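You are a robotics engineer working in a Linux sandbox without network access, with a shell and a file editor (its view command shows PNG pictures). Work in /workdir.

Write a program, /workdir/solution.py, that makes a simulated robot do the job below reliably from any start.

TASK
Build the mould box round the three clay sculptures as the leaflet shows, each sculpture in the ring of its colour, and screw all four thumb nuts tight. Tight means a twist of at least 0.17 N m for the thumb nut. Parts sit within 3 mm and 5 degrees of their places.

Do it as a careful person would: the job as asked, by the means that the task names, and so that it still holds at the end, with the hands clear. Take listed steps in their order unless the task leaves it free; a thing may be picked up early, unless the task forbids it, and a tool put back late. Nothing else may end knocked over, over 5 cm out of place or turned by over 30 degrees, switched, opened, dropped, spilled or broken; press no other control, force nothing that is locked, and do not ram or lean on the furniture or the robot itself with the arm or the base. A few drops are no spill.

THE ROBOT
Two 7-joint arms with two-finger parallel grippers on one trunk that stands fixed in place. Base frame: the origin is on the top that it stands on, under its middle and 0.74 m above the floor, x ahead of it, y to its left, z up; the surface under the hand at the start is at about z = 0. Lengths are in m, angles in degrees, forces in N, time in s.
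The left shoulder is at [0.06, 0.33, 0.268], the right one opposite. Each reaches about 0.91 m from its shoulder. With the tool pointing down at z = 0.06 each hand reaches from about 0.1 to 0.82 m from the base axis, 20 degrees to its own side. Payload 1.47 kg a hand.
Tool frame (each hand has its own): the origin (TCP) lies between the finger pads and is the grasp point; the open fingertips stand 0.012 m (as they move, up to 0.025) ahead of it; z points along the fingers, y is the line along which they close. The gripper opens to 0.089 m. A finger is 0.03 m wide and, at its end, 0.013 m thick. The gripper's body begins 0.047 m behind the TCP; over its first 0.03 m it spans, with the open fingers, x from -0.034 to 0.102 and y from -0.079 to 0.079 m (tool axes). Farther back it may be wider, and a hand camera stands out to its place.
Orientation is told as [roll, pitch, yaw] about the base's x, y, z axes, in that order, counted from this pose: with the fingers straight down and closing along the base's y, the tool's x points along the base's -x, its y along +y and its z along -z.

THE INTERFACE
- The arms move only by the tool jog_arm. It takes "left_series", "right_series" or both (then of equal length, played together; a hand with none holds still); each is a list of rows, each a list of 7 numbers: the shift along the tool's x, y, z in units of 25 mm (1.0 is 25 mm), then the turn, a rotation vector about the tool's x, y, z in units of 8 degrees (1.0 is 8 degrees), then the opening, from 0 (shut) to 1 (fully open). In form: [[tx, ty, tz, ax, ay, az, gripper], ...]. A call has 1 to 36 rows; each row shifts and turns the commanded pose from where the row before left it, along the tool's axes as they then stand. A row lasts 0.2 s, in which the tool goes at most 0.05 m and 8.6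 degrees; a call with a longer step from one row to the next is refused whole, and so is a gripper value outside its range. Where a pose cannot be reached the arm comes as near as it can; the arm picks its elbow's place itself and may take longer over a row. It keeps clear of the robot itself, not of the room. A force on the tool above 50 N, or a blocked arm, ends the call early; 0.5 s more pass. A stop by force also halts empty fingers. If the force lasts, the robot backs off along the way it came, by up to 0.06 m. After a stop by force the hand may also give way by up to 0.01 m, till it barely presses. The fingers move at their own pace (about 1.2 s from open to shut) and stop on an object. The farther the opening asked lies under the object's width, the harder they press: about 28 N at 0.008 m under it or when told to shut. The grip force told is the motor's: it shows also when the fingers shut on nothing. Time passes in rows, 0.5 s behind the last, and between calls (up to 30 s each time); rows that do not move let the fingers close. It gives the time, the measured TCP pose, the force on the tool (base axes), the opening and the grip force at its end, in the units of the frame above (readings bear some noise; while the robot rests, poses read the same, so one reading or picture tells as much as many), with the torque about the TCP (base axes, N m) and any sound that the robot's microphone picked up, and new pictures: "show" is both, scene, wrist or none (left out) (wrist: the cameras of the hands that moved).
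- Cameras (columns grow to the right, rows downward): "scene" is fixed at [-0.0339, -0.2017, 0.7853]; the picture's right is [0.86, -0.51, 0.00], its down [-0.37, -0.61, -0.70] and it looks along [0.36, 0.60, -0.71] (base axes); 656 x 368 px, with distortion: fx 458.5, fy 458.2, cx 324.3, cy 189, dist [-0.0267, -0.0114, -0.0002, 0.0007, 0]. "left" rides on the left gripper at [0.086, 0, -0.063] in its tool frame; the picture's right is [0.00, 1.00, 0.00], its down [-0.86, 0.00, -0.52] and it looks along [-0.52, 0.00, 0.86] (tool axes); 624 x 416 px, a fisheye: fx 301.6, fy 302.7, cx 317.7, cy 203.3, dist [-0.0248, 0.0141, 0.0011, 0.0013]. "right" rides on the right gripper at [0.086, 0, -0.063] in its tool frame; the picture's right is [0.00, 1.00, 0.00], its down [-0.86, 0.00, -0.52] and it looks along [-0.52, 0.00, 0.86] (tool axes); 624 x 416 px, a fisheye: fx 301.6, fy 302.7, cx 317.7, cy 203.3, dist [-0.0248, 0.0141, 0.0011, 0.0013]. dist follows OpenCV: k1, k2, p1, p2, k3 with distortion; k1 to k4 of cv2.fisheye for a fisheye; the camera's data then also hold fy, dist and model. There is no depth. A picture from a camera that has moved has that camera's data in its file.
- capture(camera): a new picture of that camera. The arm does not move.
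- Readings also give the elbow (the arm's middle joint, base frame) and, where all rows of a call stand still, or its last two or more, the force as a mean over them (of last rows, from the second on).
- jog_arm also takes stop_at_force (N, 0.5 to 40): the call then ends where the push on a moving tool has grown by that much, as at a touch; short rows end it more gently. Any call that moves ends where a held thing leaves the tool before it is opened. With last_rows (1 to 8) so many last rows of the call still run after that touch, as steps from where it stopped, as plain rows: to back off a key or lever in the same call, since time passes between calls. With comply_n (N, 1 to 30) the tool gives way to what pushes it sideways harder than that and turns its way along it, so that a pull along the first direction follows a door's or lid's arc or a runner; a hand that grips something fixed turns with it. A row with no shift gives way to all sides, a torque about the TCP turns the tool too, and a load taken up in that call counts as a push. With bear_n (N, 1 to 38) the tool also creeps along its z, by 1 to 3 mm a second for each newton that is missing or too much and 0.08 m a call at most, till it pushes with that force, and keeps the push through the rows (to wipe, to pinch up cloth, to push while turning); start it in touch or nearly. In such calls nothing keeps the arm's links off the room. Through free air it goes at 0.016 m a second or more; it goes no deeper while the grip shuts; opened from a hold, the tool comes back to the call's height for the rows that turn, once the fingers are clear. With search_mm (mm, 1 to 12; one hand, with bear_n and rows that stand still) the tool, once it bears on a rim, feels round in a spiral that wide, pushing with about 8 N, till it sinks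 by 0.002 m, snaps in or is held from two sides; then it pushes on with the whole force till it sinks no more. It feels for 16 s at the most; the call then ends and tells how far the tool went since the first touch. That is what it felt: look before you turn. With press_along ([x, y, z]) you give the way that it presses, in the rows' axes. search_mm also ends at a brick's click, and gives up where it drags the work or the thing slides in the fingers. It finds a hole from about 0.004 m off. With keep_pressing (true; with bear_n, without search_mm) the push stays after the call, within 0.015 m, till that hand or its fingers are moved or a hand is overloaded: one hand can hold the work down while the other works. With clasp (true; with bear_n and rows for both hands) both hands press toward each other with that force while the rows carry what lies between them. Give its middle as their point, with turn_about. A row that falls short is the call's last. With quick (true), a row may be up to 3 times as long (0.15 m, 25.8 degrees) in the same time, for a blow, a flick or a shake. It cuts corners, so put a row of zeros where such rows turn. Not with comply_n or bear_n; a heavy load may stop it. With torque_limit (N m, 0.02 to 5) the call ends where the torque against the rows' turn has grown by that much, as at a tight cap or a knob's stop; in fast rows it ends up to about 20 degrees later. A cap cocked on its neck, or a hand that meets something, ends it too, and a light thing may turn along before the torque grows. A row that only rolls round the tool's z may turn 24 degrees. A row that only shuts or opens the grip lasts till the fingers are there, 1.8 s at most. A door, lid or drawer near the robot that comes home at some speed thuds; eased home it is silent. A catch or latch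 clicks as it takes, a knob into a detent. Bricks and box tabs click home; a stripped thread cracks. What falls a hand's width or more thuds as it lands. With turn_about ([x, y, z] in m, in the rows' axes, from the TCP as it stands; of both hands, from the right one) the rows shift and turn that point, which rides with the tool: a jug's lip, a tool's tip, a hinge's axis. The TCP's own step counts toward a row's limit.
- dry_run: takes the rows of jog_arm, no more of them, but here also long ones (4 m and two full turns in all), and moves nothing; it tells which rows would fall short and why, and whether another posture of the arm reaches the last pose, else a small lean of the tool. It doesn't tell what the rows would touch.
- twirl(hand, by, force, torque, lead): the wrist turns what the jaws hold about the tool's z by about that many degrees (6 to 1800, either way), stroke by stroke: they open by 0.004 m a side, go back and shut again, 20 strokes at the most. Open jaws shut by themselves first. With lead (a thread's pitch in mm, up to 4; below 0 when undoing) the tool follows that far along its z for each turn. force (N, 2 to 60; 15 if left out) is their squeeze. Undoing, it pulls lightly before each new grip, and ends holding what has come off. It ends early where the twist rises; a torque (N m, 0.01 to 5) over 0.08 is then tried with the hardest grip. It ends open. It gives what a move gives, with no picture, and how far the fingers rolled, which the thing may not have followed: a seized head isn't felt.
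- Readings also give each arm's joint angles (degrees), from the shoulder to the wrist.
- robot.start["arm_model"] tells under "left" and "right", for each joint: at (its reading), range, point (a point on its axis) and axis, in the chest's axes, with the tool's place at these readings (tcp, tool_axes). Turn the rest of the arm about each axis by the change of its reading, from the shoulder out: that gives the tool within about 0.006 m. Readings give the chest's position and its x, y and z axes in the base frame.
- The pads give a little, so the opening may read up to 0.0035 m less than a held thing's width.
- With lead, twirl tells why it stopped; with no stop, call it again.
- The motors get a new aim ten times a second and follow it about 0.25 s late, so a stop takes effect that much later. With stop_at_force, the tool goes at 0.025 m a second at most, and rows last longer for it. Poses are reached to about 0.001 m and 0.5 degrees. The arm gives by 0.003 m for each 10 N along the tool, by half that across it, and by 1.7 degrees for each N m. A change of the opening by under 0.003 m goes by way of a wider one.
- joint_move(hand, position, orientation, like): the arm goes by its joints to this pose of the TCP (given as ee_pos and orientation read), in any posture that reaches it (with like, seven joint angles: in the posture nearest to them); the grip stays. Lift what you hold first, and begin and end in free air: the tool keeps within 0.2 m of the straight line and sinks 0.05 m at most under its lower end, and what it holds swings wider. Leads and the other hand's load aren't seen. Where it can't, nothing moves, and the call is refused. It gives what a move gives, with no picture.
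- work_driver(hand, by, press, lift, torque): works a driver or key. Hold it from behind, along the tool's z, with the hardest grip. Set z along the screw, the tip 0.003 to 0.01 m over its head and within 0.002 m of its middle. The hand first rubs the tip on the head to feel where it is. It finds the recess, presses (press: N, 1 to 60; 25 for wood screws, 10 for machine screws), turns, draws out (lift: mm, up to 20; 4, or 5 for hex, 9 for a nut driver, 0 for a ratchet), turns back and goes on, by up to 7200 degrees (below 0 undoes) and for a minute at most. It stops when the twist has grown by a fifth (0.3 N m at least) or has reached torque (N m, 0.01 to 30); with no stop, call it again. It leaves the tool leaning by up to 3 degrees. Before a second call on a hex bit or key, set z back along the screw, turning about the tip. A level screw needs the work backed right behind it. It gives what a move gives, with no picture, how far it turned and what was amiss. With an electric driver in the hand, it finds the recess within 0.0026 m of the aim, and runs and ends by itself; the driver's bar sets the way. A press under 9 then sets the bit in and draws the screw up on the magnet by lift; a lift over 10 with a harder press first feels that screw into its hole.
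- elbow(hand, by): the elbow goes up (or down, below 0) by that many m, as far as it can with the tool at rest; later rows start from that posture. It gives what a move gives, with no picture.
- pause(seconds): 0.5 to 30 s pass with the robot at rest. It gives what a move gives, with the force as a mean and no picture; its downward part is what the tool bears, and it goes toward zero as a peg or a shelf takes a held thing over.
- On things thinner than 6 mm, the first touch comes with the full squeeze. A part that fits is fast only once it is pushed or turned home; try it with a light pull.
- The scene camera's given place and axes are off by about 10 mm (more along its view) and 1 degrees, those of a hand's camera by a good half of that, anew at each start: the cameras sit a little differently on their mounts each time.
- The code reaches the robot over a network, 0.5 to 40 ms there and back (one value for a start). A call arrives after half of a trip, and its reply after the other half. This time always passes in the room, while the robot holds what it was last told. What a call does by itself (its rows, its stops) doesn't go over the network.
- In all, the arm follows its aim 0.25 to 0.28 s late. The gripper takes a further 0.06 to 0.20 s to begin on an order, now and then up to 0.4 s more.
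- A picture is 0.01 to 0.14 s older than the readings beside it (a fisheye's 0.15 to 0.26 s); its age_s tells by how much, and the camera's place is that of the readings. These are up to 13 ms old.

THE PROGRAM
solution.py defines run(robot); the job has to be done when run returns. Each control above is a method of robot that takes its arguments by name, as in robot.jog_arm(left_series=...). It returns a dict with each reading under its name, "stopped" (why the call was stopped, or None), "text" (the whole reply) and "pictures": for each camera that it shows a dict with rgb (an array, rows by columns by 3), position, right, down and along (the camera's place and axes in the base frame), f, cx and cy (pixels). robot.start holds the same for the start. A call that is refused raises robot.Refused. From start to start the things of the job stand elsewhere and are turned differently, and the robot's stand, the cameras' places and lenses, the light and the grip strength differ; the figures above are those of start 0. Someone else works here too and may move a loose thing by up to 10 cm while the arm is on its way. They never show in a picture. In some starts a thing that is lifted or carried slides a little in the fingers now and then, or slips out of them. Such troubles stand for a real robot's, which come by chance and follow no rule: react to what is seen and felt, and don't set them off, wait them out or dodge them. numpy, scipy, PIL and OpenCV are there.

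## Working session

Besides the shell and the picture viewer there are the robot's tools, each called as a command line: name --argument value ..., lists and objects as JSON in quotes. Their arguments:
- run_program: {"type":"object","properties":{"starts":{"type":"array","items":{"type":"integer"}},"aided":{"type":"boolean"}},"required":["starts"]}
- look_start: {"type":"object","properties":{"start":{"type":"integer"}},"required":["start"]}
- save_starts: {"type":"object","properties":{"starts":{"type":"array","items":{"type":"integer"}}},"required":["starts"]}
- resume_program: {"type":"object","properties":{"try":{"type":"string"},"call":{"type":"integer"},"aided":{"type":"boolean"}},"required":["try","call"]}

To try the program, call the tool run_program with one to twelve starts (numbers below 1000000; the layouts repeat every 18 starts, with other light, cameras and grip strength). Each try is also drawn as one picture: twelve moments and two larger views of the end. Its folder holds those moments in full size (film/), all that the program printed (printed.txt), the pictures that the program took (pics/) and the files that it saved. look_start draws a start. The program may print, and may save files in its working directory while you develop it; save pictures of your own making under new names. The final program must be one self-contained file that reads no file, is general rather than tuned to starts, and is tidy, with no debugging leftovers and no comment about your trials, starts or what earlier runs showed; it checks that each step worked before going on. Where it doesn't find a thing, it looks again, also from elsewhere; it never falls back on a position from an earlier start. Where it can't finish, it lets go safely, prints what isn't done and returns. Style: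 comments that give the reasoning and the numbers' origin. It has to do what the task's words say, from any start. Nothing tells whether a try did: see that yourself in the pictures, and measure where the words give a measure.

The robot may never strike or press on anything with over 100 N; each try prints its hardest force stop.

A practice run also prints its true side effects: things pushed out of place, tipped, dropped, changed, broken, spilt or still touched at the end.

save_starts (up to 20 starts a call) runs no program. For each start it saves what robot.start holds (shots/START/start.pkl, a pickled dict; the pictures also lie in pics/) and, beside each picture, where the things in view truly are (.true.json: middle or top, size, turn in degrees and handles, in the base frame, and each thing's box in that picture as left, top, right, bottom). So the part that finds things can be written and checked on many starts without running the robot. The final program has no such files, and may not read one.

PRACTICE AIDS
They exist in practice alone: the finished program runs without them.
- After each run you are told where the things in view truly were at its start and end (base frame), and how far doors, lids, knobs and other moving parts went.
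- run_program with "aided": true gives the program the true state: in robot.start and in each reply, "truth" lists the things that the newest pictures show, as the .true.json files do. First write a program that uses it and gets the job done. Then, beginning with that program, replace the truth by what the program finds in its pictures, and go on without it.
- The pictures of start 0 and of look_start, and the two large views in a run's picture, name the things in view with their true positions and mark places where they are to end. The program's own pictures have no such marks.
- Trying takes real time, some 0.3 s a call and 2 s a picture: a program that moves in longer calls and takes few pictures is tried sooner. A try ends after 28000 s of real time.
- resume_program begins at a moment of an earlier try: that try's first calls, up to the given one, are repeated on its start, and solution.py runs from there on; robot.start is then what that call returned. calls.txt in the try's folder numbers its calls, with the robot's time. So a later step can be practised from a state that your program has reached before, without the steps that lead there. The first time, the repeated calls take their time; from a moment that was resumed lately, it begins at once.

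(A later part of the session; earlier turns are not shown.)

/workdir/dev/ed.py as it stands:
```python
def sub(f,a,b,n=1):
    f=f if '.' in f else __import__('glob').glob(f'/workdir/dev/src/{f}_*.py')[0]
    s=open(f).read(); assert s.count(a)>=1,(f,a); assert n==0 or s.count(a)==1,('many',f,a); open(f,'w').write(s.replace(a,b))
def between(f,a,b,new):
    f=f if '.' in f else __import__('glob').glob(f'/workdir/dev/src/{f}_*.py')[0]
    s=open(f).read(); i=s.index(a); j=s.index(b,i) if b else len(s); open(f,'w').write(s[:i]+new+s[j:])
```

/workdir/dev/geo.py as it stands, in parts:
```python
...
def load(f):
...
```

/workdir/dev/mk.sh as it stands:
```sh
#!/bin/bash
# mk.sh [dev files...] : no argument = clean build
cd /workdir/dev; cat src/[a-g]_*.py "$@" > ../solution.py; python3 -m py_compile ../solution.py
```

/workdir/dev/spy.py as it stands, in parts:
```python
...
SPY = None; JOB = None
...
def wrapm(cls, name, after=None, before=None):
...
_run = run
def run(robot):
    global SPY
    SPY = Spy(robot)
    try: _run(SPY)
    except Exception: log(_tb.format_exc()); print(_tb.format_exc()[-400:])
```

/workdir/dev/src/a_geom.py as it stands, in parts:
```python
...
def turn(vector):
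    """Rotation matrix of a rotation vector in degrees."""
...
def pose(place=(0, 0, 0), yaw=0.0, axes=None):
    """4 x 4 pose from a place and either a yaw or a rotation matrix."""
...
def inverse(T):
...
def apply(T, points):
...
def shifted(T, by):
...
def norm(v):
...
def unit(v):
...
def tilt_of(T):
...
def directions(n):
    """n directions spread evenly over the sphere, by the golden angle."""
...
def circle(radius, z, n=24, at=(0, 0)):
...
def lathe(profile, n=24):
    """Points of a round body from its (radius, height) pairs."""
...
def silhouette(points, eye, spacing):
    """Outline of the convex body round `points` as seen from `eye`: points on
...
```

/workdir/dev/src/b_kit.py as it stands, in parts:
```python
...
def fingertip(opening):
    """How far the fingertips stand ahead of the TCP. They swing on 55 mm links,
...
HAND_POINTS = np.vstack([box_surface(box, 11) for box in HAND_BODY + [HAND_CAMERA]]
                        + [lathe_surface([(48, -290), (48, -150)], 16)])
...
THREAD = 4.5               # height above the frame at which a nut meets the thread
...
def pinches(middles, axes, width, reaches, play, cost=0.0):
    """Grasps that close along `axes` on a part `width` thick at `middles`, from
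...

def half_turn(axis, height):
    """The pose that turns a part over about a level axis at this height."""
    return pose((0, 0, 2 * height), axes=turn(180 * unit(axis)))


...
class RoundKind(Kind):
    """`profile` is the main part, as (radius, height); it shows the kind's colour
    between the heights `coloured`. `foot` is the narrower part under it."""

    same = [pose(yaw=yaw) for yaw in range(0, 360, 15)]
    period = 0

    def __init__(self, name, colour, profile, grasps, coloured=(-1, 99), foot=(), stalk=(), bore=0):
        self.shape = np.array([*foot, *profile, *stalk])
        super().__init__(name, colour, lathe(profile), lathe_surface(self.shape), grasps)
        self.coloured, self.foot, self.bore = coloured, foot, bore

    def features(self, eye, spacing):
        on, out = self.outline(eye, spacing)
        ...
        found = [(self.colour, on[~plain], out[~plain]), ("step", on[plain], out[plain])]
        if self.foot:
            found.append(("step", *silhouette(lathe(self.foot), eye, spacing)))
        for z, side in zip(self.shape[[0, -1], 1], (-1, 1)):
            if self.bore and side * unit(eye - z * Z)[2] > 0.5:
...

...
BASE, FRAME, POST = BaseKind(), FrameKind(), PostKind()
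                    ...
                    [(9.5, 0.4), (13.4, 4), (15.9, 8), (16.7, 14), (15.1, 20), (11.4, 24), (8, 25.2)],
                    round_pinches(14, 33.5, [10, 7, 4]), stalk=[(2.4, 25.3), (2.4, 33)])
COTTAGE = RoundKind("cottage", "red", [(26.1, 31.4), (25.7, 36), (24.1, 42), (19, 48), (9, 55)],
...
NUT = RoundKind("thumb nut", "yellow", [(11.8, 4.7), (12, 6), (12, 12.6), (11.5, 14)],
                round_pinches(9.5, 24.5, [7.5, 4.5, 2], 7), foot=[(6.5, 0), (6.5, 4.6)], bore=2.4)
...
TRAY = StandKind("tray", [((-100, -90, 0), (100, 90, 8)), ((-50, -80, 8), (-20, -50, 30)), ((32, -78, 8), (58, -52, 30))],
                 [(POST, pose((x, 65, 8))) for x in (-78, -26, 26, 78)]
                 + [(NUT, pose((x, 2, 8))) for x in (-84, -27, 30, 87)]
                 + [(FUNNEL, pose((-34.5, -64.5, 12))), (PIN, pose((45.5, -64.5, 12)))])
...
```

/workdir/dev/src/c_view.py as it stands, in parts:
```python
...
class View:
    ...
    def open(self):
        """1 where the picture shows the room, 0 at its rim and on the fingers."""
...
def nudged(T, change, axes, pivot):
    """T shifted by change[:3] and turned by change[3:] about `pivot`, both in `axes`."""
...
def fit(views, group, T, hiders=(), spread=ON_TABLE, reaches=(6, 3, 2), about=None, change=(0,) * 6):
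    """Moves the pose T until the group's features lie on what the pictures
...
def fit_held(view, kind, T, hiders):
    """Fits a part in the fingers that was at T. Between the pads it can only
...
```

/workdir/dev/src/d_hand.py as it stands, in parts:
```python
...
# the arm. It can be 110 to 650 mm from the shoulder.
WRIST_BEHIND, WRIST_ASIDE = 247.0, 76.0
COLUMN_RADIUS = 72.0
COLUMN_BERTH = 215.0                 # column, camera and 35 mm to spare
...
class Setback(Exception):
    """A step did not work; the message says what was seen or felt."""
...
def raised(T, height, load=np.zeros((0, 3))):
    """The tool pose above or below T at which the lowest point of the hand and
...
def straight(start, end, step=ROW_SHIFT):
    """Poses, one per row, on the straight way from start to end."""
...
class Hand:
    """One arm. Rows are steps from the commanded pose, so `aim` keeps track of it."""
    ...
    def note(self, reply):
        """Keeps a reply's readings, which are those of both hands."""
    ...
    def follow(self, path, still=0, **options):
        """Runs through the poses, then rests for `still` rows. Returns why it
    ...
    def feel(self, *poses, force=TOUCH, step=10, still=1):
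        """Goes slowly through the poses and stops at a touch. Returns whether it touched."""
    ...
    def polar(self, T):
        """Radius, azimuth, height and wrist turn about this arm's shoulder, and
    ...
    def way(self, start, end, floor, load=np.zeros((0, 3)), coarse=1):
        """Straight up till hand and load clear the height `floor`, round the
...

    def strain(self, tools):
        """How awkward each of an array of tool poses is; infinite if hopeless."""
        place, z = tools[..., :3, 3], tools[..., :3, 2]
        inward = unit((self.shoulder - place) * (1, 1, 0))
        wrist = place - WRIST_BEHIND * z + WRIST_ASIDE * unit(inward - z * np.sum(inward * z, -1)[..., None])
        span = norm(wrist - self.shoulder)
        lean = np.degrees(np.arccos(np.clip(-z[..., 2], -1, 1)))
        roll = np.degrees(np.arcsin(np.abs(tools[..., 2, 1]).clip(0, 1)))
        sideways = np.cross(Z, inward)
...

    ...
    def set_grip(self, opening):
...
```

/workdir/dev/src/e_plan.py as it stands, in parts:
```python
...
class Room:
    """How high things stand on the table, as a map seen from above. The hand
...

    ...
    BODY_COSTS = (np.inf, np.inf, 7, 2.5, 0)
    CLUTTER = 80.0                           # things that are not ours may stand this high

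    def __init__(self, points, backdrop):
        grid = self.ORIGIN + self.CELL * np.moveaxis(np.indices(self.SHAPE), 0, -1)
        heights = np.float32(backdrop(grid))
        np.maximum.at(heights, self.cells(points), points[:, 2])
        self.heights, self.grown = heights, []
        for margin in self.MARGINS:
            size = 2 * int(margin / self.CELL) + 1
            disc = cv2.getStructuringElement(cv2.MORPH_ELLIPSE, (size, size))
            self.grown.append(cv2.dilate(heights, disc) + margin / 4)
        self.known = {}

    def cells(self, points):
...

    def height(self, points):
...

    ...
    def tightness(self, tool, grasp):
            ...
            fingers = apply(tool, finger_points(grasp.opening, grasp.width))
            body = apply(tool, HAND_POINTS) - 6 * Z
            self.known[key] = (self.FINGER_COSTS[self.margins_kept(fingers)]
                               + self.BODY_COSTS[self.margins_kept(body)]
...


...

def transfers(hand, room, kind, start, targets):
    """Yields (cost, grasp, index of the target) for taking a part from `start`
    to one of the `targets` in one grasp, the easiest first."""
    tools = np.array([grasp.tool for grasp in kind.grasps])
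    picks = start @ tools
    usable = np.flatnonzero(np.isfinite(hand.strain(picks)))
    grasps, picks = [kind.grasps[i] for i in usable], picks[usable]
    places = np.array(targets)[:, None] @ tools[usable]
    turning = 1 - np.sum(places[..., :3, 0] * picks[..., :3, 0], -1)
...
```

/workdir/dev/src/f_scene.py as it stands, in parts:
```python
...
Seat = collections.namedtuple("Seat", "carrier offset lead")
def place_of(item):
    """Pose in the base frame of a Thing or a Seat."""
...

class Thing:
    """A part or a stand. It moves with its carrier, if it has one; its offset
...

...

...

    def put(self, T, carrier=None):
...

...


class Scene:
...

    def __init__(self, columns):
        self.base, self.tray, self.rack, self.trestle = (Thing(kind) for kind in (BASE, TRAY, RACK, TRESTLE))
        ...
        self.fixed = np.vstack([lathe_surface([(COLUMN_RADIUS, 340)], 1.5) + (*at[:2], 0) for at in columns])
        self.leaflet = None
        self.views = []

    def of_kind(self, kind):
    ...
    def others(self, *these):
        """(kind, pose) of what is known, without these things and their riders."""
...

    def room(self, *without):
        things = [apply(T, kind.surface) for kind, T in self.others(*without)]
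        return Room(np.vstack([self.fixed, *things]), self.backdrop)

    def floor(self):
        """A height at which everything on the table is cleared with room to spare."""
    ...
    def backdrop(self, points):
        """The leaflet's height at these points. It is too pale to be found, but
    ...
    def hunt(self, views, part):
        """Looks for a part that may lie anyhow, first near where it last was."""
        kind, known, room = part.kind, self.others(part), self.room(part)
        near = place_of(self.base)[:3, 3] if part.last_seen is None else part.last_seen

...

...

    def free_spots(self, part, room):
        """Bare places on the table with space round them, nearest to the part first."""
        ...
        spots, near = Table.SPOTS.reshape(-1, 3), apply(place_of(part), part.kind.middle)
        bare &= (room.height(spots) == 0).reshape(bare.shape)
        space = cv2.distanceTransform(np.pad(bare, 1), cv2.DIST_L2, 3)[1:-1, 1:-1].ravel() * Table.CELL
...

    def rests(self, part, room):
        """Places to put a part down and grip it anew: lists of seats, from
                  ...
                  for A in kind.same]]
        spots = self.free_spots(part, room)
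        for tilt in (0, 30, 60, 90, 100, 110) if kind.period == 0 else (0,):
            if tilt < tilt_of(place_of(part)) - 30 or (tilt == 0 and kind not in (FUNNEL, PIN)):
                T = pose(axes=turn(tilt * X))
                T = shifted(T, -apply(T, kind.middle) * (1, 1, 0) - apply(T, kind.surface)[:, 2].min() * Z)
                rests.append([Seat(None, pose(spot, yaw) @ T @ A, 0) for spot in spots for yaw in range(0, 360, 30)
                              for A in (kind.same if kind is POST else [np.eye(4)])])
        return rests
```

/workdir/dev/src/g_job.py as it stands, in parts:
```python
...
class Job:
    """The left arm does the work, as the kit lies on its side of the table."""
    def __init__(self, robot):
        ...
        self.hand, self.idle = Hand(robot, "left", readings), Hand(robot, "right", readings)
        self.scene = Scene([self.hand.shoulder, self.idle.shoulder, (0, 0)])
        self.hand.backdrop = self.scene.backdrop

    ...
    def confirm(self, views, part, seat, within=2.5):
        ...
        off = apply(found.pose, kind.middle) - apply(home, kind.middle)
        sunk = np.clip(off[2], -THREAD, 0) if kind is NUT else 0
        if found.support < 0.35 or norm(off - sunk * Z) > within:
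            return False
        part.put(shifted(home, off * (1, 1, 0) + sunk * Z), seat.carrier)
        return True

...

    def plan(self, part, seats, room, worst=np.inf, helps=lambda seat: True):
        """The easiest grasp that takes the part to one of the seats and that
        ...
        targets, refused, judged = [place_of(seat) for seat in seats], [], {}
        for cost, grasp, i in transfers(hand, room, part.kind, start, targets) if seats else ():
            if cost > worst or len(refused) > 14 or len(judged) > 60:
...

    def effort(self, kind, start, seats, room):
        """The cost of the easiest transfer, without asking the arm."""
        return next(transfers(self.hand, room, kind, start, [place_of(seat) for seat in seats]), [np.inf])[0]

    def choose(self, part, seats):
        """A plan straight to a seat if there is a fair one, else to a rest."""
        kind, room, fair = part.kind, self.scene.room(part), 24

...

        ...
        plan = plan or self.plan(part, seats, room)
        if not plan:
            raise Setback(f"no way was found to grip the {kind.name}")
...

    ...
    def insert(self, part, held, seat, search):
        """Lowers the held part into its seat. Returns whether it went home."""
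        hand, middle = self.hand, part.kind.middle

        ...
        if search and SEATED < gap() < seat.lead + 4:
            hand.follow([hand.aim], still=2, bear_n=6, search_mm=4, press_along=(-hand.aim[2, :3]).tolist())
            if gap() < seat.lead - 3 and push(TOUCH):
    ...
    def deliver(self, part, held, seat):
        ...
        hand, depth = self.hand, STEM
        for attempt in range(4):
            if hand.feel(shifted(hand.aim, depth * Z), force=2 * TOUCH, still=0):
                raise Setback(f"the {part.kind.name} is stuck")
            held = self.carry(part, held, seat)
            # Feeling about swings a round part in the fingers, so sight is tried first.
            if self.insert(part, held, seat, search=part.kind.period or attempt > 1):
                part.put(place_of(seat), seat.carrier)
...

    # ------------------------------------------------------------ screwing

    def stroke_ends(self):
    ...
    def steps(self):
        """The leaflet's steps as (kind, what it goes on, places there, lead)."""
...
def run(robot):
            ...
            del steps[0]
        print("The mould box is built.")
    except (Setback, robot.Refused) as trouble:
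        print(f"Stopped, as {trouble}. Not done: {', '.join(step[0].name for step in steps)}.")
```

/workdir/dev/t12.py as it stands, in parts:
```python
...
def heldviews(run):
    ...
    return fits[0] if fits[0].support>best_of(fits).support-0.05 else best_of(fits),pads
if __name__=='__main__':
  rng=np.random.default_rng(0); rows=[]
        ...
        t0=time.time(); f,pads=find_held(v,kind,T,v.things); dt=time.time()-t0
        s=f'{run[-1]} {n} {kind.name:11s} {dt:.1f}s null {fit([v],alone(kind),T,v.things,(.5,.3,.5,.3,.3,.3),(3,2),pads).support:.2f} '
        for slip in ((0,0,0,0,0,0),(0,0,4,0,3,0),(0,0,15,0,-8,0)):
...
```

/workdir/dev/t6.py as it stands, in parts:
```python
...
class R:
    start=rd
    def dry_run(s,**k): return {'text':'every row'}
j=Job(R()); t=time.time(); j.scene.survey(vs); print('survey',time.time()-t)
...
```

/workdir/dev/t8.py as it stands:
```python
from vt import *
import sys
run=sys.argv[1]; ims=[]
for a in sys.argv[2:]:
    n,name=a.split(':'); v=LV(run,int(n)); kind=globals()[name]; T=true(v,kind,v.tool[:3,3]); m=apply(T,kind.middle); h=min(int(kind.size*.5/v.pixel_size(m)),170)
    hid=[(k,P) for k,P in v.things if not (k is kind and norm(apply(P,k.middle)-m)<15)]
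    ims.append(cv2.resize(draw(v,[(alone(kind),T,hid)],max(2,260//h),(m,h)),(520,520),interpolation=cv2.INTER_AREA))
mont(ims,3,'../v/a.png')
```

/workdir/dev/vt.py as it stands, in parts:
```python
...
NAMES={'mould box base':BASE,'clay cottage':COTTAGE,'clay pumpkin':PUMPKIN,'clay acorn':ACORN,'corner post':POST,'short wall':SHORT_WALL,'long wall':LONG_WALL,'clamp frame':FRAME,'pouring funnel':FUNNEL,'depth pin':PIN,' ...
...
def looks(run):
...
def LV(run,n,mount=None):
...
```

```bash
cd /workdir/dev; cat > t14.py <<'EOF'
from vt import *
from t12 import heldviews
import sys,re
rows=[]
for run in sys.argv[2:]:
    for n,kind,p,yaw in heldviews(run):
        if sys.argv[1]!='all' and kind.name not in sys.argv[1]: continue
        v=LV(run,n); ts=[t for t in v.truth if NAMES.get(t['name']) is kind and norm(np.array(t['centre'])*1000-p)<25]
        if not ts or ts[0]['tilt']>1: continue
        t=ts[0]; mid=(kind.surface.min(0)+kind.surface.max(0))/2; T=pose(yaw=yaw); T=shifted(T,np.array(t['centre'])*1000-apply(T,mid))
        y=v.tool[:3,1]; x=unit(np.cross(y,Z)); pads=pose(apply(v.tool,(0,0,fingertip(v.opening)-9)),axes=np.c_[x,y,np.cross(x,y)])
        s=f'{run[-1]} {n} {kind.name:11s} '
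        for slip in ((0,0,0,0,0,0),(0,0,3,0,0,0),(0,0,1,0,6,0),(0,0,6,0,-15,0)):
            f=fit_held(v,kind,nudged(T,np.array(slip),pads[:3,:3],pads[:3,3]),v.things)
            s+=f'| {f.support:.2f} {((f.pose-T)[:3,3]@pads[:3,:3])[::2].round(1)} {tilt_of(f.pose):.0f} '
        rows.append((kind.name,re.sub(' +',' ',s)))
for r in sorted(rows): print(r[1])
EOF
python3 t14.py "depth pin,funnel,thumb nut,acorn,pumpkin,cottage" 016_start3 016_start6 016_start13
```

```text
3 36 acorn | 0.83 [0.4 0.5] 0 | 0.87 [0.3 0.9] 1 | 0.86 [0.4 0.9] 1 | 0.84 [0.7 0.4] 0 
3 37 acorn | 0.94 [0.4 0.4] 0 | 0.94 [0.4 0.5] 0 | 0.94 [0.5 0.4] 1 | 0.96 [ 0.9 -0.1] 2 
6 35 acorn | 0.96 [0.2 0.3] 0 | 0.94 [0.1 0.1] 1 | 0.94 [0.1 0.1] 1 | 0.97 [ 0.6 -0.5] 2 
3 124 cottage | 0.74 [ 0.1 -0.1] 1 | 0.74 [ 0.1 -0.1] 1 | 0.74 [ 0.1 -0.1] 1 | 0.73 [ 0.6 -0.3] 1 
3 92 cottage | 0.76 [ 0.3 -0.2] 1 | 0.76 [ 0.2 -0.1] 1 | 0.76 [ 0.2 -0.1] 1 | 0.71 [ 0.9 -0.7] 1 
3 749 depth pin | 0.97 [0.1 0.1] 0 | 0.98 [0.1 0.7] 1 | 0.98 [0.1 0.7] 1 | 0.98 [ 0.7 -0.1] 0 
3 813 depth pin | 1.00 [-0. 0.] 0 | 1.00 [-0.2 0.5] 1 | 1.00 [-0.2 0.5] 1 | 0.98 [ 0.4 -0.3] 0 
6 750 depth pin | 0.96 [-0.3 -0.4] 1 | 0.98 [-0.4 -0.3] 1 | 0.98 [-0.4 -0.3] 1 | 0.98 [ 0.3 -1.3] 0 
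3 722 funnel | 0.78 [ 0. -0.] 0 | 0.76 [ 0.7 -0.3] 1 | 0.76 [ 0.7 -0.2] 1 | 0.74 [ 1. -0.5] 1 
3 787 funnel | 0.71 [0.2 0.4] 0 | 0.74 [0.4 0.8] 1 | 0.74 [0.4 0.8] 1 | 0.69 [0.6 0.4] 1 
6 721 funnel | 0.73 [0. 0.] 0 | 0.74 [0.4 0.1] 1 | 0.74 [0.3 0.1] 1 | 0.73 [ 0.5 -0.2] 0 
3 63 pumpkin | 0.95 [-0.7 0.8] 3 | 0.95 [-0.6 0.8] 2 | 0.94 [-1.5 1.1] 5 | 0.86 [3.4 0.1] 11 
3 85 pumpkin | 0.97 [0.1 0.3] 0 | 0.96 [-0.8 0.7] 2 | 0.96 [-1.9 0.9] 6 | 0.94 [ 2.9 -0.1] 9 
6 63 pumpkin | 0.96 [-0. -0.1] 0 | 0.99 [-1.1 0.2] 4 | 0.99 [-1.7 0.4] 5 | 0.96 [ 1.8 -0.7] 4 
3 621 thumb nut | 0.92 [-0.7 0.4] 1 | 0.91 [-0.6 0.3] 1 | 0.91 [-0.9 0.5] 1 | 0.84 [ 1.4 -1.1] 1 
3 698 thumb nut | 0.98 [0.1 0.2] 0 | 0.94 [-1. 1.4] 0 | 0.98 [-0.2 0.4] 0 | 0.98 [ 0.9 -0.2] 1 
6 636 thumb nut | 0.71 [-0.2 -0.3] 0 | 0.75 [ 0.7 -0.8] 2 | 0.74 [ 0.5 -0.8] 1 | 0.82 [ 2.3 -1.7] 3 
```

```bash
cd /workdir/dev; cat > e1.py <<'EOF'
from ed import *
sub('b','''        self.coloured, self.foot, self.bore = coloured, foot, bore''','''        self.coloured, self.bore = coloured, bore
        self.ends = [lathe(end) for end in (foot, stalk) if end]''')
sub('b','''        if self.foot:
            found.append(("step", *silhouette(lathe(self.foot), eye, spacing)))
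''','''        found += [("step", *silhouette(end, eye, spacing)) for end in self.ends]
''')
sub('b','`foot` is the narrower part under it."""','`foot` and `stalk` are narrower parts at its ends."""')
EOF
python3 e1.py; python3 t14.py "pumpkin" 016_start3 016_start6 016_start13; python3 t8.py 016_start6 63:PUMPKIN; cp ../v/a.png ../v/b.png;  python3 t8.py 016_start3 85:PUMPKIN; python3 -c "
import cv2,numpy as np
a=cv2.imread('../v/a.png')[:, :520];b=cv2.imread('../v/b.png')[:, :520];cv2.imwrite('../v/a.png',np.hstack([b,a]))"
```

```text
3 63 pumpkin | 0.93 [-0.3 0.6] 2 | 0.93 [-0.3 0.6] 2 | 0.93 [-0.4 0.7] 2 | 0.90 [0.4 0.2] 1 
3 85 pumpkin | 0.96 [0.1 0.3] 0 | 0.96 [-0.7 0.6] 2 | 0.92 [-1.8 0.8] 6 | 0.96 [-0.2 0.3] 2 
6 63 pumpkin | 0.95 [-0. -0.] 0 | 0.97 [-0.4 -0.1] 2 | 0.99 [-0.5 -0. ] 2 | 0.96 [ 0.2 -0.4] 1 
```

View /workdir/v/a.png

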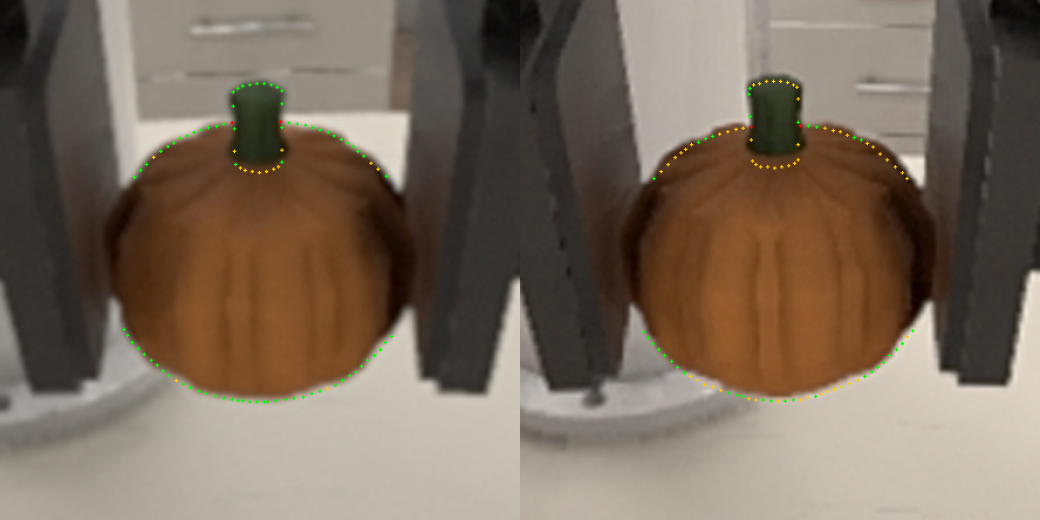

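```bash
cd /workdir/dev; cat > e1.py <<'EOF'
from ed import *
sub('b','stalk=[(2.4, 25.3), (2.4, 33)]','stalk=[(2.6, 26.2), (2.5, 33)]')
sub('b','''def half_turn(axis, height):''','''def rough_pinches(kind, T):
    """Grasps from any side on a part that lies at T, good only for moving it aside."""
    points, grasps = apply(T, kind.surface), []
    middle = points.mean(0)
    depth = min(middle[2] - points[:, 2].min() - 3, 10)
    for y in circle(1, 0, 24):
        along = (points - middle) @ y
        if np.ptp(along) < 75:
            grasps += pinches([middle + (along.min() + along.max()) / 2 * y], [y], round(np.ptp(along)),
                              [depth, depth / 2, 0], 5)
    return [grasp._replace(tool=inverse(T) @ grasp.tool) for grasp in grasps]


def half_turn(axis, height):''')
# wrist
sub('d','''    def strain(self, tools):
        """How awkward each of an array of tool poses is; infinite if hopeless."""
        place, z = tools[..., :3, 3], tools[..., :3, 2]
        inward = unit((self.shoulder - place) * (1, 1, 0))
        wrist = place - WRIST_BEHIND * z + WRIST_ASIDE * unit(inward - z * np.sum(inward * z, -1)[..., None])
        span = norm(wrist - self.shoulder)
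        lean = np.degrees(np.arccos(np.clip(-z[..., 2], -1, 1)))
''','''    def wrist(self, tools):
        """About where the wrist joint is for each of an array of tool poses."""
        place, z = tools[..., :3, 3], tools[..., :3, 2]
        inward = unit((self.shoulder - place) * (1, 1, 0))
        return place - WRIST_BEHIND * z + WRIST_ASIDE * unit(inward - z * np.sum(inward * z, -1)[..., None])

    def strain(self, tools):
        """How awkward each of an array of tool poses is; infinite if hopeless."""
        inward = unit((self.shoulder - tools[..., :3, 3]) * (1, 1, 0))
        span = norm(self.wrist(tools) - self.shoulder)
        lean = np.degrees(np.arccos(np.clip(-tools[..., 2, 2], -1, 1)))
''')
sub('d','WRIST_BEHIND, WRIST_ASIDE = 247.0, 76.0','WRIST_BEHIND, WRIST_ASIDE = 247.0, 76.0\nWRIST_POINTS = 55 * directions(120)')
between('e','    CLUTTER = 80.0','        self.heights, self.grown','''    CLUTTER = 80.0                           # things that are not ours may stand this high
    BERTH = 125.0                            # the upright hand's radius, with room to spare

    def __init__(self, points, backdrop, wrist):
        grid = self.ORIGIN + self.CELL * np.moveaxis(np.indices(self.SHAPE), 0, -1)
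        # Away from the kit there may be walls and furniture, so that counts as high.
        hull = cv2.convexHull(np.int32(self.cells(points)[::-1]).T.copy())
        beyond = cv2.fillConvexPoly(np.ones(self.SHAPE, np.uint8), hull, 0)
        beyond = cv2.distanceTransform(beyond, cv2.DIST_L2, 3) * self.CELL > self.BERTH
        heights = np.float32(np.maximum(backdrop(grid), 300 * beyond))
        np.maximum.at(heights, self.cells(points), points[:, 2])
        self.wrist = wrist
''')
sub('e','''            body = apply(tool, HAND_POINTS) - 6 * Z
''','''            body, wrist = apply(tool, HAND_POINTS) - 6 * Z, self.wrist(tool)
            if wrist[2] < 220:
                body = np.vstack([body, wrist + WRIST_POINTS])
''')
sub('e','''def transfers(hand, room, kind, start, targets):
    """Yields (cost, grasp, index of the target) for taking a part from `start`
    to one of the `targets` in one grasp, the easiest first."""
    tools = np.array([grasp.tool for grasp in kind.grasps])
    picks = start @ tools
    usable = np.flatnonzero(np.isfinite(hand.strain(picks)))
    grasps, picks = [kind.grasps[i] for i in usable], picks[usable]
''','''def transfers(hand, room, kind, grasps, start, targets):
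    """Yields (cost, grasp, index of the target) for taking a part from `start`
    to one of the `targets` in one of the grasps, the easiest first."""
    if not (grasps and targets):
        return
    tools = np.array([grasp.tool for grasp in grasps])
    picks = start @ tools
    usable = np.flatnonzero(np.isfinite(hand.strain(picks)))
    grasps, picks = [grasps[i] for i in usable], picks[usable]
''')
sub('f','''    def __init__(self, columns):''','''    def __init__(self, columns, wrist):''')
sub('f','''        self.leaflet = None
''','''        self.wrist, self.leaflet = wrist, None
''')
sub('f','''    def room(self, *without):
        things = [apply(T, kind.surface) for kind, T in self.others(*without)]
        return Room(np.vstack([self.fixed, *things]), self.backdrop)
''','''    def room(self, part):
        """The room for handling this part. It marks its own spot as one to be reached."""
        things = [apply(T, kind.surface) for kind, T in self.others(part)]
        spot = [apply(place_of(part), part.kind.surface) * (1, 1, 0)] if part.known else []
        return Room(np.vstack([self.fixed, *things, *spot]), self.backdrop, self.wrist)
''')
sub('f','''        kind, known, room = part.kind, self.others(part), self.room(part)
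''','''        kind, known, room = part.kind, self.others(part), self.room(part)
''')
sub('f','''                T = pose(axes=turn(tilt * X))
                T = shifted(T, -apply(T, kind.middle) * (1, 1, 0) - apply(T, kind.surface)[:, 2].min() * Z)
                rests.append([Seat(None, pose(spot, yaw) @ T @ A, 0) for spot in spots for yaw in range(0, 360, 30)
                              for A in (kind.same if kind is POST else [np.eye(4)])])
        return rests
''','''                rests.append([seat for A in (kind.same if kind is POST else [np.eye(4)])
                              for seat in table_seats(kind, pose(axes=turn(tilt * X)) @ A, spots)])
        return rests
''')
sub('f','''class Thing:''','''def table_seats(kind, T, spots):
    """Seats on the table at these spots, with the part tilted as at T and turned any way."""
    T = shifted(T, -apply(T, kind.middle) * (1, 1, 0) - apply(T, kind.surface)[:, 2].min() * Z)
    return [Seat(None, pose(spot, yaw) @ T, 0) for spot in spots for yaw in range(0, 360, 30)]


class Thing:''')
sub('g','self.idle.shoulder, (0, 0)])','self.idle.shoulder, (0, 0)], self.hand.wrist)')
sub('g','''    def plan(self, part, seats, room, worst=np.inf, helps=lambda seat: True):''','''    def plan(self, part, grasps, seats, room, worst=np.inf, helps=lambda seat: True):''')
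sub('g','in transfers(hand, room, part.kind, start, targets) if seats else ():','in transfers(hand, room, part.kind, grasps, start, targets):')
sub('g','''        return next(transfers(self.hand, room, kind, start, [place_of(seat) for seat in seats]), [np.inf])[0]''','''        targets = [place_of(seat) for seat in seats]
        return next(transfers(self.hand, room, kind, kind.grasps, start, targets), [np.inf])[0]''')
between('g','        kind, room, fair = part.kind','        if not plan:','''        kind, start, room, fair = part.kind, place_of(part), self.scene.room(part), 24

        def helps(rest):
            T = place_of(rest)
            if 20 < tilt_of(T) < 160:
                return self.effort(kind, T, [rest], room) < fair
            elsewhere = norm(apply(T, kind.middle) - apply(start, kind.middle)) > 10
            return elsewhere and self.effort(kind, T, seats, room) < fair

        plan = self.plan(part, kind.grasps, seats, room, fair)
        if plan:
            return plan
        spots = self.scene.free_spots(part, room)
        for rests in self.scene.rests(part, spots):
            plan = plan or self.plan(part, kind.grasps, rests, room, helps=helps)
        plan = plan or self.plan(part, kind.grasps, seats, room)
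        # Hemmed in, it is first moved into the open as it lies, by whatever grip there is.
        aside = table_seats(kind, start, [spot for spot in spots if norm(spot - start[:3, 3] * (1, 1, 0)) > 50])
        plan = plan or self.plan(part, [*kind.grasps, *rough_pinches(kind, start)], aside, room, helps=helps)
''')
sub('f','    def rests(self, part, room):','    def rests(self, part, spots):')
sub('f','''        spots = self.free_spots(part, room)
        for tilt''','''        for tilt''')
# search policy
sub('g','''search_mm=4, press_along''','''search_mm=search, press_along''')
sub('g','''        """Lowers the held part into its seat. Returns whether it went home."""''','''        """Lowers the held part into its seat, feeling up to `search` mm round
        for it. Returns whether it went home."""''')
sub('g','''        for attempt in range(4):
            if hand.feel(shifted''','''        # Feeling about may swing a round part in the fingers, so that is tried by sight first.
        for search in (2.5 if part.kind.period else 0, 2.5, 4, 4):
            if hand.feel(shifted''')
sub('g','''            # Feeling about swings a round part in the fingers, so sight is tried first.
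            if self.insert(part, held, seat, search=part.kind.period or attempt > 1):''','''            if self.insert(part, held, seat, search):''')
sub('g','''        sunk = np.clip(off[2], -THREAD, 0) if kind is NUT else 0
        if found.support < 0.35 or norm(off - sunk * Z) > within:
            return False
        part.put(shifted(home, off * (1, 1, 0) + sunk * Z), seat.carrier)''','''        # Only a nut can be lower than its seat; for the rest that is an error of the fit.
        sunk = np.clip(off[2], -THREAD, 0)
        if found.support < 0.35 or norm(off - sunk * Z) > within:
            return False
        part.put(shifted(home, off * (1, 1, 0) + sunk * Z * (kind is NUT)), seat.carrier)''')
EOF
python3 e1.py; cat > t15.py <<'EOF'
from vt import *
import sys
# offline planning from a stored look: run n KIND
def job_at(run,n,start):
    rd=pickle.load(open(f'/workdir/shots/{start%18}/start.pkl','rb'))
    class R:
        start=rd
        def dry_run(s,**k): return {'text':'every row'}
    j=Job(R()); L=looks(run); x=L[n]; th=j.scene.things
    for t,(name,T,c) in zip(th,x['things']):
        if T is None: t.carrier=t.offset=None
        elif c is None: t.put(T)
    for t,(name,T,c) in zip(th,x['things']):
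        if T is not None and c: t.put(T,[u for u in th if u.kind.name==c][0])
    ns=[m for m in sorted(L) if m<=n][-7:]; j.scene.views=[LV(run,m) for m in ns]
    posts = apply(place_of(j.scene.tray), [offset[:3, 3] for kind, offset in TRAY.holds if kind is POST]); j.scene.leaflet=np.array([posts[:, 0].max() + 45, posts[:, 1].mean()])
    return j
def seats_of(j,kind):
    k,carrier,places,lead=[s for s in j.steps() if s[0] is kind][0]
    return [Seat(carrier,T@A,lead) for T in places for A in kind.same]
def show(j,part,seats):
    t=time.time()
    try: p=j.choose(part,seats)
    except Setback as e: print(e,round(time.time()-t,1)); return
    print(part.kind.name,round(p.cost,1),'goal' if any(p.seat is s for s in seats) else f'rest {place_of(p.seat)[:3,3].round()} tilt {tilt_of(place_of(p.seat)):.0f}','w',p.grasp.width,j.hand.polar(place_of(part)@p.grasp.tool).round(),j.hand.polar(place_of(p.seat)@p.grasp.tool).round(),round(time.time()-t,1))
    return p
if __name__=='__main__':
    run,n,kind=sys.argv[1],int(sys.argv[2]),globals()[sys.argv[3]]
    j=job_at(run,n,int(run.split('start')[1])); part=j.scene.of_kind(kind)[int(sys.argv[4]) if sys.argv[4:] else 0]; seats=seats_of(j,kind)
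    for i in range(4):
        p=show(j,part,seats)
        if not p or any(p.seat is s for s in seats): break
        part.put(place_of(p.seat),p.seat.carrier)
EOF
python3 t15.py 016_start1 79 PUMPKIN; python3 t15.py 016_start13 $(sed -n 1056,1060p ../runs/016_start13/log.txt | grep -m1 capture | sed -E 's/.*#([0-9]+) .*/\1/') PIN; python3 t6.py | tail -18
```

```text
pumpkin 15.8 rest [186. 139.  17.] tilt 90 w 33 [ 131.  -76.   39. -179.   -0.   22.    0.] [ 234.  -61.   39. -194.    5.   22.    0.] 2.9
pumpkin 25.7 rest [ 81. 123.   4.] tilt 30 w 33.5 [ 224.  -61.   37. -281.    7.   -4.    0.] [ 204.  -82.   29. -248.  -49.  -20.    0.] 3.3
pumpkin 25.9 rest [192. 111.  -0.] tilt 0 w 33.5 [211. -86.  37. -64.  -0.  -0.   0.] [ 266.  -59.   31. -181.    1.   30.    0.] 2.6
pumpkin 8.6 goal w 33.5 [ 258.  -59.   31. -181.    0.    7.    0.] [ 281.   19.   45. -209.    4.    7.    0.] 0.4
depth pin 31.9 rest [123.  15.   0.] tilt 0 w 16 [ 374.  -40.  132. -291.   20.   -9.    0.] [ 305.  -76.   38. -224.  -47.  -49.    0.] 2.0
depth pin 12.9 goal w 16 [319. -78.  52. -72. -14.  -5.   0.] [ 384.  -37.  134. -118.  -13.    7.    0.] 0.4
acorn 11.0 True [ 218.  -50.   31. -207.    3.    7.    0.] [305.  11.  45. -51.  -6.  -5.   0.] 0.7
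pumpkin 18.1 True [ 137.  -69.   34. -185.    1.   15.    0.] [ 283.   18.   48. -223.   10.   11.    0.] 0.6
cottage 13.1 True [ 141.  -17.   42. -158.   -6.   14.    0.] [ 325.   25.   56. -305.   12.   -9.    0.] 0.3
corner post 2.1 True [ 408.  -31.   83. -239.    0.    0.    0.] [ 225.    9.   89. -199.    0.    0.    0.] 0.4
corner post 2.6 True [354.  -9.  83. -81.   0.   0.   0.] [ 312.   37.   89. -137.    0.    0.    0.] 0.3
corner post 3.2 True [ 384.  -25.   83. -246.    0.    0.    0.] [ 325.    3.   89. -103.    0.    0.    0.] 0.2
corner post 5.5 True [366. -17.  83. -73.   7.   2.   0.] [ 389.   26.   89. -216.   -4.   -6.    0.] 0.2
short wall 0.6 True [ 392.   74.   88. -173.    0.    0.    0.] [ 275.    5.   97. -195.    0.    0.    0.] 0.2
short wall 0.9 True [ 399.   68.   88. -167.    0.    0.    0.] [ 350.   31.   97. -221.    0.    0.    0.] 0.2
long wall 0.8 True [ 410.   62.   88. -162.    0.    0.    0.] [ 261.   25.   97. -125.    0.    0.    0.] 0.2
long wall 1.0 True [ 425.   57.   88. -156.    0.    0.    0.] [ 351.   16.   97. -115.    0.    0.    0.] 0.2
clamp frame 4.4 True [ 478.   44.   41. -122.    0.    0.    0.] [ 261.   25.  121. -125.    0.    0.    0.] 0.2
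thumb nut 2.6 True [ 361.  -38.   38. -188.    0.    0.    0.] [ 325.    3.  136. -178.    0.    0.    0.] 2.0
thumb nut 2.7 True [ 330.  -30.   38. -195.    0.    0.    0.] [ 225.    9.  136. -184.    0.    0.    0.] 1.2
thumb nut 2.8 True [ 305.  -20.   35. -175.    0.    0.    0.] [ 391.   26.  133. -186.    0.    0.    0.] 0.7
thumb nut 7.0 True [ 291.  -10.   38. -245.    0.    0.    0.] [ 312.   37.  136. -182.    0.    0.    0.] 0.5
funnel 0.5 True [ 241.  -24.   75. -171.    0.    0.    0.] [ 258.   12.  145. -157.    0.    0.    0.] 0.2
depth pin 2.3 True [ 283.  -39.   62. -171.    0.    0.    0.] [ 354.   25.  132. -185.    0.    0.    0.] 0.2
```

```bash
cd /workdir/dev; cat > e1.py <<'EOF'
from ed import *
between('e','        # Away from the kit there','        self.known = {}','''        self.heights, self.wrist = np.float32(backdrop(grid)), wrist
        np.maximum.at(self.heights, self.cells(points), points[:, 2])
        # Away from the kit there may be walls and furniture, so that counts as high.
        hull = cv2.convexHull(np.int32(self.cells(points)[::-1]).T.copy())
        outside = cv2.fillConvexPoly(np.ones(self.SHAPE, np.uint8), hull, 0)
        self.away = cv2.distanceTransform(outside, cv2.DIST_L2, 3) * self.CELL > self.BERTH
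        self.grown = []
        for margin in self.MARGINS:
            size = 2 * int(margin / self.CELL) + 1
            disc = cv2.getStructuringElement(cv2.MORPH_ELLIPSE, (size, size))
            self.grown.append(cv2.dilate(np.where(self.away, 300, self.heights), disc) + margin / 4)
''')
sub('f','bare &= (room.height(spots) == 0).reshape(bare.shape)','bare &= ((room.height(spots) == 0) & ~room.away[room.cells(spots)]).reshape(bare.shape)')
sub('g','''        print("The mould box is built.")
    except (Setback, robot.Refused) as trouble:
        print(f"Stopped, as {trouble}. Not done: {', '.join(step[0].name for step in steps)}.")''','''        print("The mould box is built.")
    except (Setback, robot.Refused) as trouble:
        print(f"Stopped, as {trouble}. Not done: {', '.join(step[0].name for step in steps)}.")
    job.park()''')
sub('g','''    # ------------------------------------------------------------ screwing
''','''    def park(self):
        """Leaves the hand open, high above the work."""
        hand = self.hand
        hand.follow(straight(hand.aim, raised(hand.aim, self.scene.floor() + 70)))

    # ------------------------------------------------------------ screwing
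''')
sub('spy.py','''    try: _run(SPY)
''','''    try: _run(SPY)
    except StopIteration: print('test over')
''')
EOF
python3 e1.py; cat > drops.py <<'EOF'


# practice harness: let go of chosen parts on the way, to exercise the recovery
_rng = None; ARMED = False; DROPPED = set()
def _arm(j, p, held, seat):
    global ARMED, _rng
    _rng = _rng or np.random.default_rng(int(abs(SPY.start['left_ee_pos'][0]) * 1e5) + SALT)
    if id(p) not in DROPPED and TODO.get(p.kind, 0) > 0: DROPPED.add(id(p)); TODO[p.kind] -= 1; ARMED = True
wrapm(Job, 'carry', None, _arm)
_go = Hand.go
def _dropping(h, path, still=0):
    global ARMED
    if not ARMED: return _go(h, path, still)
    ARMED = False; k = int(_rng.integers(0, max(len(path) - 1, 1))); part = path[:min(k + 4, 36)]; rows = h.rows(part, h.aim)
    for r in rows[k:]: r[6] = min(1, (h.opening + 16) / 89)
    h.note(h.robot.jog_arm(left_series=rows)); h.aim = h.pose; h.set_grip(0)
    raise Setback(f'DROP at row {k}/{len(path)} {path[k][:3, 3].round()}')
Hand.go = _dropping
_fill = Job.fill
def _filling(j, kind, *a):
    if kind in SKIP: return
    _fill(j, kind, *a)
    if kind is LASTKIND: raise StopIteration
Job.fill = _filling
EOF
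cat > cfg.sh <<'EOF'
#!/bin/bash
# cfg.sh "TODO" "SKIP" LAST SALT [extra]
cd /workdir/dev; echo "TODO={$1}; SKIP=[$2]; LASTKIND=$3; SALT=${4:-0}; $5" > /tmp/cfg.py; ./mk.sh spy.py drops.py /tmp/cfg.py
EOF
chmod +x cfg.sh; python3 t15.py 016_start1 79 PUMPKIN | head -1; ./cfg.sh "ACORN:1,PUMPKIN:1,COTTAGE:1,POST:2" "" POST 0
```

```text
pumpkin 15.8 rest [186. 139.  17.] tilt 90 w 33 [ 131.  -76.   39. -179.   -0.   22.    0.] [ 234.  -61.   39. -194.    5.   22.    0.] 2.9
```

run_program --starts '[0,2,5]' --aided true

```text
start 0: the program ran to its end; ended at 139 s after 78 calls; force stops 0; side effects: none; picture: runs/017_start0/film.png
truly, at the start (base frame, m): mould box base middle [0.265, 0.44, 0.057], turned -92.0 degrees; clay cottage middle [0.208, 0.282, 0.028], turned -103.0 degrees; clay pumpkin middle [0.102, 0.194, 0.017], turned -81.0 degrees; clay acorn middle [0.168, 0.142, 0.019], turned -71.0 degrees; corner post middle [0.447, 0.272, 0.048], turned -99.0 degrees; corner post middle [0.439, 0.221, 0.048], turned -99.0 degrees; corner post middle [0.431, 0.169, 0.048], turned -99.0 degrees; corner post middle [0.422, 0.118, 0.048], turned -99.0 degrees; short wall middle [0.113, 0.708, 0.045], turned -119.0 degrees; short wall middle [0.15, 0.688, 0.045], turned -119.0 degrees; long wall middle [0.187, 0.668, 0.045], turned -119.0 degrees; long wall middle [0.223, 0.648, 0.045], turned -119.0 degrees; clamp frame middle [0.428, 0.682, 0.018], turned -106.0 degrees; pouring funnel middle [0.312, 0.25, 0.039], turned -99.0 degrees; depth pin middle [0.299, 0.171, 0.031], turned -99.0 degrees; thumb nut middle [0.386, 0.288, 0.015], turned -99.0 degrees
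truly, at the end (base frame, m): mould box base middle [0.265, 0.44, 0.057], turned -92.0 degrees; clay cottage middle [0.208, 0.282, 0.028], turned -103.0 degrees; clay pumpkin middle [0.102, 0.194, 0.017], turned -81.0 degrees; clay acorn middle [0.104, -0.104, 0.012], turned -80.0 degrees; long wall middle [0.187, 0.668, 0.045], turned -119.0 degrees; long wall middle [0.223, 0.648, 0.045], turned -119.0 degrees; clamp frame middle [0.428, 0.682, 0.018], turned -106.0 degrees; pouring funnel middle [0.312, 0.25, 0.039], turned -99.0 degrees; depth pin middle [0.299, 0.171, 0.031], turned -99.0 degrees; thumb nut middle [0.377, 0.233, 0.015], turned -99.0 degrees; thumb nut middle [0.368, 0.177, 0.015], turned -99.0 degrees; electric tea light middle [0.21, -0.095, 0.017], turned -90.0 degrees; lower storey middle [0.291, -0.085, 0.023], turned -90.0 degrees; slotted rack middle [0.27, 0.022, 0.006], turned -90.0 degrees; upper storey middle [0.38, -0.085, 0.019], turned -90.0 degrees; garden base middle [0.305, -0.29, 0.015], turned -90.0 degrees
acorn: DROP at row 2/22 [169. 140. 180.]
er
    self.deliver(part, held, plan.seat)
    ~~~~~~~~~~~~^^^^^^^^^^^^^^^^^^^^^^^
  File "solution.py", line 1619, in deliver
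    if self.insert(part, held, seat, search):
       ~~~~~~~~~~~^^^^^^^^^^^^^^^^^^^^^^^^^^
  File "solution.py", line 1813, in g
    if after: after(r, self, *a, **k)
              ~~~~~^^^^^^^^^^^^^^^^^^
TypeError: <lambda>() takes 5 positional arguments but 6 were given

start 2: the program ran to its end; ended at 132 s after 77 calls; force stops 0; side effects: none; picture: runs/017_start2/film.png
truly, at the start (base frame, m): mould box base middle [0.268, 0.436, 0.057], turned -97.0 degrees; clay cottage middle [0.167, 0.279, 0.028], turned -82.0 degrees; clay pumpkin middle [0.117, 0.193, 0.017], turned -116.0 degrees; clay acorn middle [0.146, 0.133, 0.019], turned -104.0 degrees; corner post middle [0.403, 0.281, 0.048], turned -84.0 degrees; corner post middle [0.409, 0.23, 0.048], turned -84.0 degrees; corner post middle [0.415, 0.178, 0.048], turned -84.0 degrees; corner post middle [0.421, 0.126, 0.048], turned -84.0 degrees; short wall middle [0.187, 0.649, 0.045], turned -88.0 degrees; short wall middle [0.229, 0.65, 0.045], turned -88.0 degrees; long wall middle [0.271, 0.652, 0.045], turned -88.0 degrees; long wall middle [0.313, 0.653, 0.045], turned -88.0 degrees; clamp frame middle [0.467, 0.68, 0.018], turned -104.0 degrees; pouring funnel middle [0.279, 0.224, 0.039], turned -84.0 degrees; depth pin middle [0.288, 0.145, 0.031], turned -84.0 degrees; thumb nut middle [0.34, 0.28, 0.015], turned -84.0 degrees
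truly, at the end (base frame, m): mould box base middle [0.268, 0.436, 0.057], turned -97.0 degrees; clay cottage middle [0.167, 0.279, 0.028], turned -82.0 degrees; clay pumpkin middle [0.117, 0.193, 0.017], turned -116.0 degrees; clay acorn middle [0.285, 0.392, 0.033], turned -130.0 degrees; corner post middle [0.403, 0.281, 0.048], turned -84.0 degrees; corner post middle [0.409, 0.23, 0.048], turned -84.0 degrees; corner post middle [0.415, 0.178, 0.048], turned -84.0 degrees; corner post middle [0.421, 0.126, 0.048], turned -84.0 degrees; short wall middle [0.187, 0.649, 0.045], turned -88.0 degrees; short wall middle [0.229, 0.65, 0.045], turned -88.0 degrees; long wall middle [0.271, 0.652, 0.045], turned -88.0 degrees; long wall middle [0.313, 0.653, 0.045], turned -88.0 degrees; clamp frame middle [0.467, 0.68, 0.018], turned -104.0 degrees; pouring funnel middle [0.279, 0.224, 0.039], turned -84.0 degrees; depth pin middle [0.288, 0.145, 0.031], turned -84.0 degrees; thumb nut middle [0.34, 0.28, 0.015], turned -84.0 degrees
acorn: DROP at row 11/13 [321. 417. 177.]
er
    self.deliver(part, held, plan.seat)
    ~~~~~~~~~~~~^^^^^^^^^^^^^^^^^^^^^^^
  File "solution.py", line 1619, in deliver
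    if self.insert(part, held, seat, search):
       ~~~~~~~~~~~^^^^^^^^^^^^^^^^^^^^^^^^^^
  File "solution.py", line 1813, in g
    if after: after(r, self, *a, **k)
              ~~~~~^^^^^^^^^^^^^^^^^^
TypeError: <lambda>() takes 5 positional arguments but 6 were given

start 5: the program ran to its end; ended at 134 s after 76 calls; force stops 0; side effects: none; picture: runs/017_start5/film.png
truly, at the start (base frame, m): mould box base middle [0.252, 0.437, 0.057], turned -105.0 degrees; clay cottage middle [0.137, 0.259, 0.028], turned -84.0 degrees; clay pumpkin middle [0.152, 0.192, 0.017], turned -91.0 degrees; clay acorn middle [0.075, 0.194, 0.019], turned -102.0 degrees; corner post middle [0.407, 0.277, 0.048], turned -86.0 degrees; corner post middle [0.411, 0.225, 0.048], turned -86.0 degrees; corner post middle [0.414, 0.173, 0.048], turned -86.0 degrees; corner post middle [0.418, 0.122, 0.048], turned -86.0 degrees; short wall middle [0.125, 0.672, 0.045], turned -73.0 degrees; short wall middle [0.165, 0.684, 0.045], turned -73.0 degrees; long wall middle [0.205, 0.696, 0.045], turned -73.0 degrees; long wall middle [0.246, 0.709, 0.045], turned -73.0 degrees; clamp frame middle [0.434, 0.708, 0.018], turned -57.0 degrees; pouring funnel middle [0.281, 0.225, 0.039], turned -86.0 degrees; depth pin middle [0.286, 0.145, 0.031], turned -86.0 degrees; thumb nut middle [0.344, 0.279, 0.015], turned -86.0 degrees
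truly, at the end (base frame, m): mould box base middle [0.252, 0.437, 0.057], turned -105.0 degrees; clay cottage middle [0.137, 0.259, 0.028], turned -84.0 degrees; clay pumpkin middle [0.152, 0.192, 0.017], turned -91.0 degrees; clay acorn middle [0.109, 0.459, 0.012], turned -128.0 degrees; corner post middle [0.407, 0.277, 0.048], turned -86.0 degrees; corner post middle [0.411, 0.225, 0.048], turned -86.0 degrees; corner post middle [0.414, 0.173, 0.048], turned -86.0 degrees; corner post middle [0.418, 0.122, 0.048], turned -86.0 degrees; short wall middle [0.125, 0.672, 0.045], turned -73.0 degrees; short wall middle [0.165, 0.684, 0.045], turned -73.0 degrees; long wall middle [0.205, 0.696, 0.045], turned -73.0 degrees; clamp frame middle [0.434, 0.708, 0.018], turned -57.0 degrees; pouring funnel middle [0.281, 0.225, 0.039], turned -86.0 degrees; depth pin middle [0.286, 0.145, 0.031], turned -86.0 degrees; thumb nut middle [0.344, 0.279, 0.015], turned -86.0 degrees; thumb nut middle [0.348, 0.223, 0.015], turned -86.0 degrees
acorn: DROP at row 20/23 [326. 349. 183.]
er
    self.deliver(part, held, plan.seat)
    ~~~~~~~~~~~~^^^^^^^^^^^^^^^^^^^^^^^
  File "solution.py", line 1619, in deliver
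    if self.insert(part, held, seat, search):
       ~~~~~~~~~~~^^^^^^^^^^^^^^^^^^^^^^^^^^
  File "solution.py", line 1813, in g
    if after: after(r, self, *a, **k)
              ~~~~~^^^^^^^^^^^^^^^^^^
TypeError: <lambda>() takes 5 positional arguments but 6 were given
```

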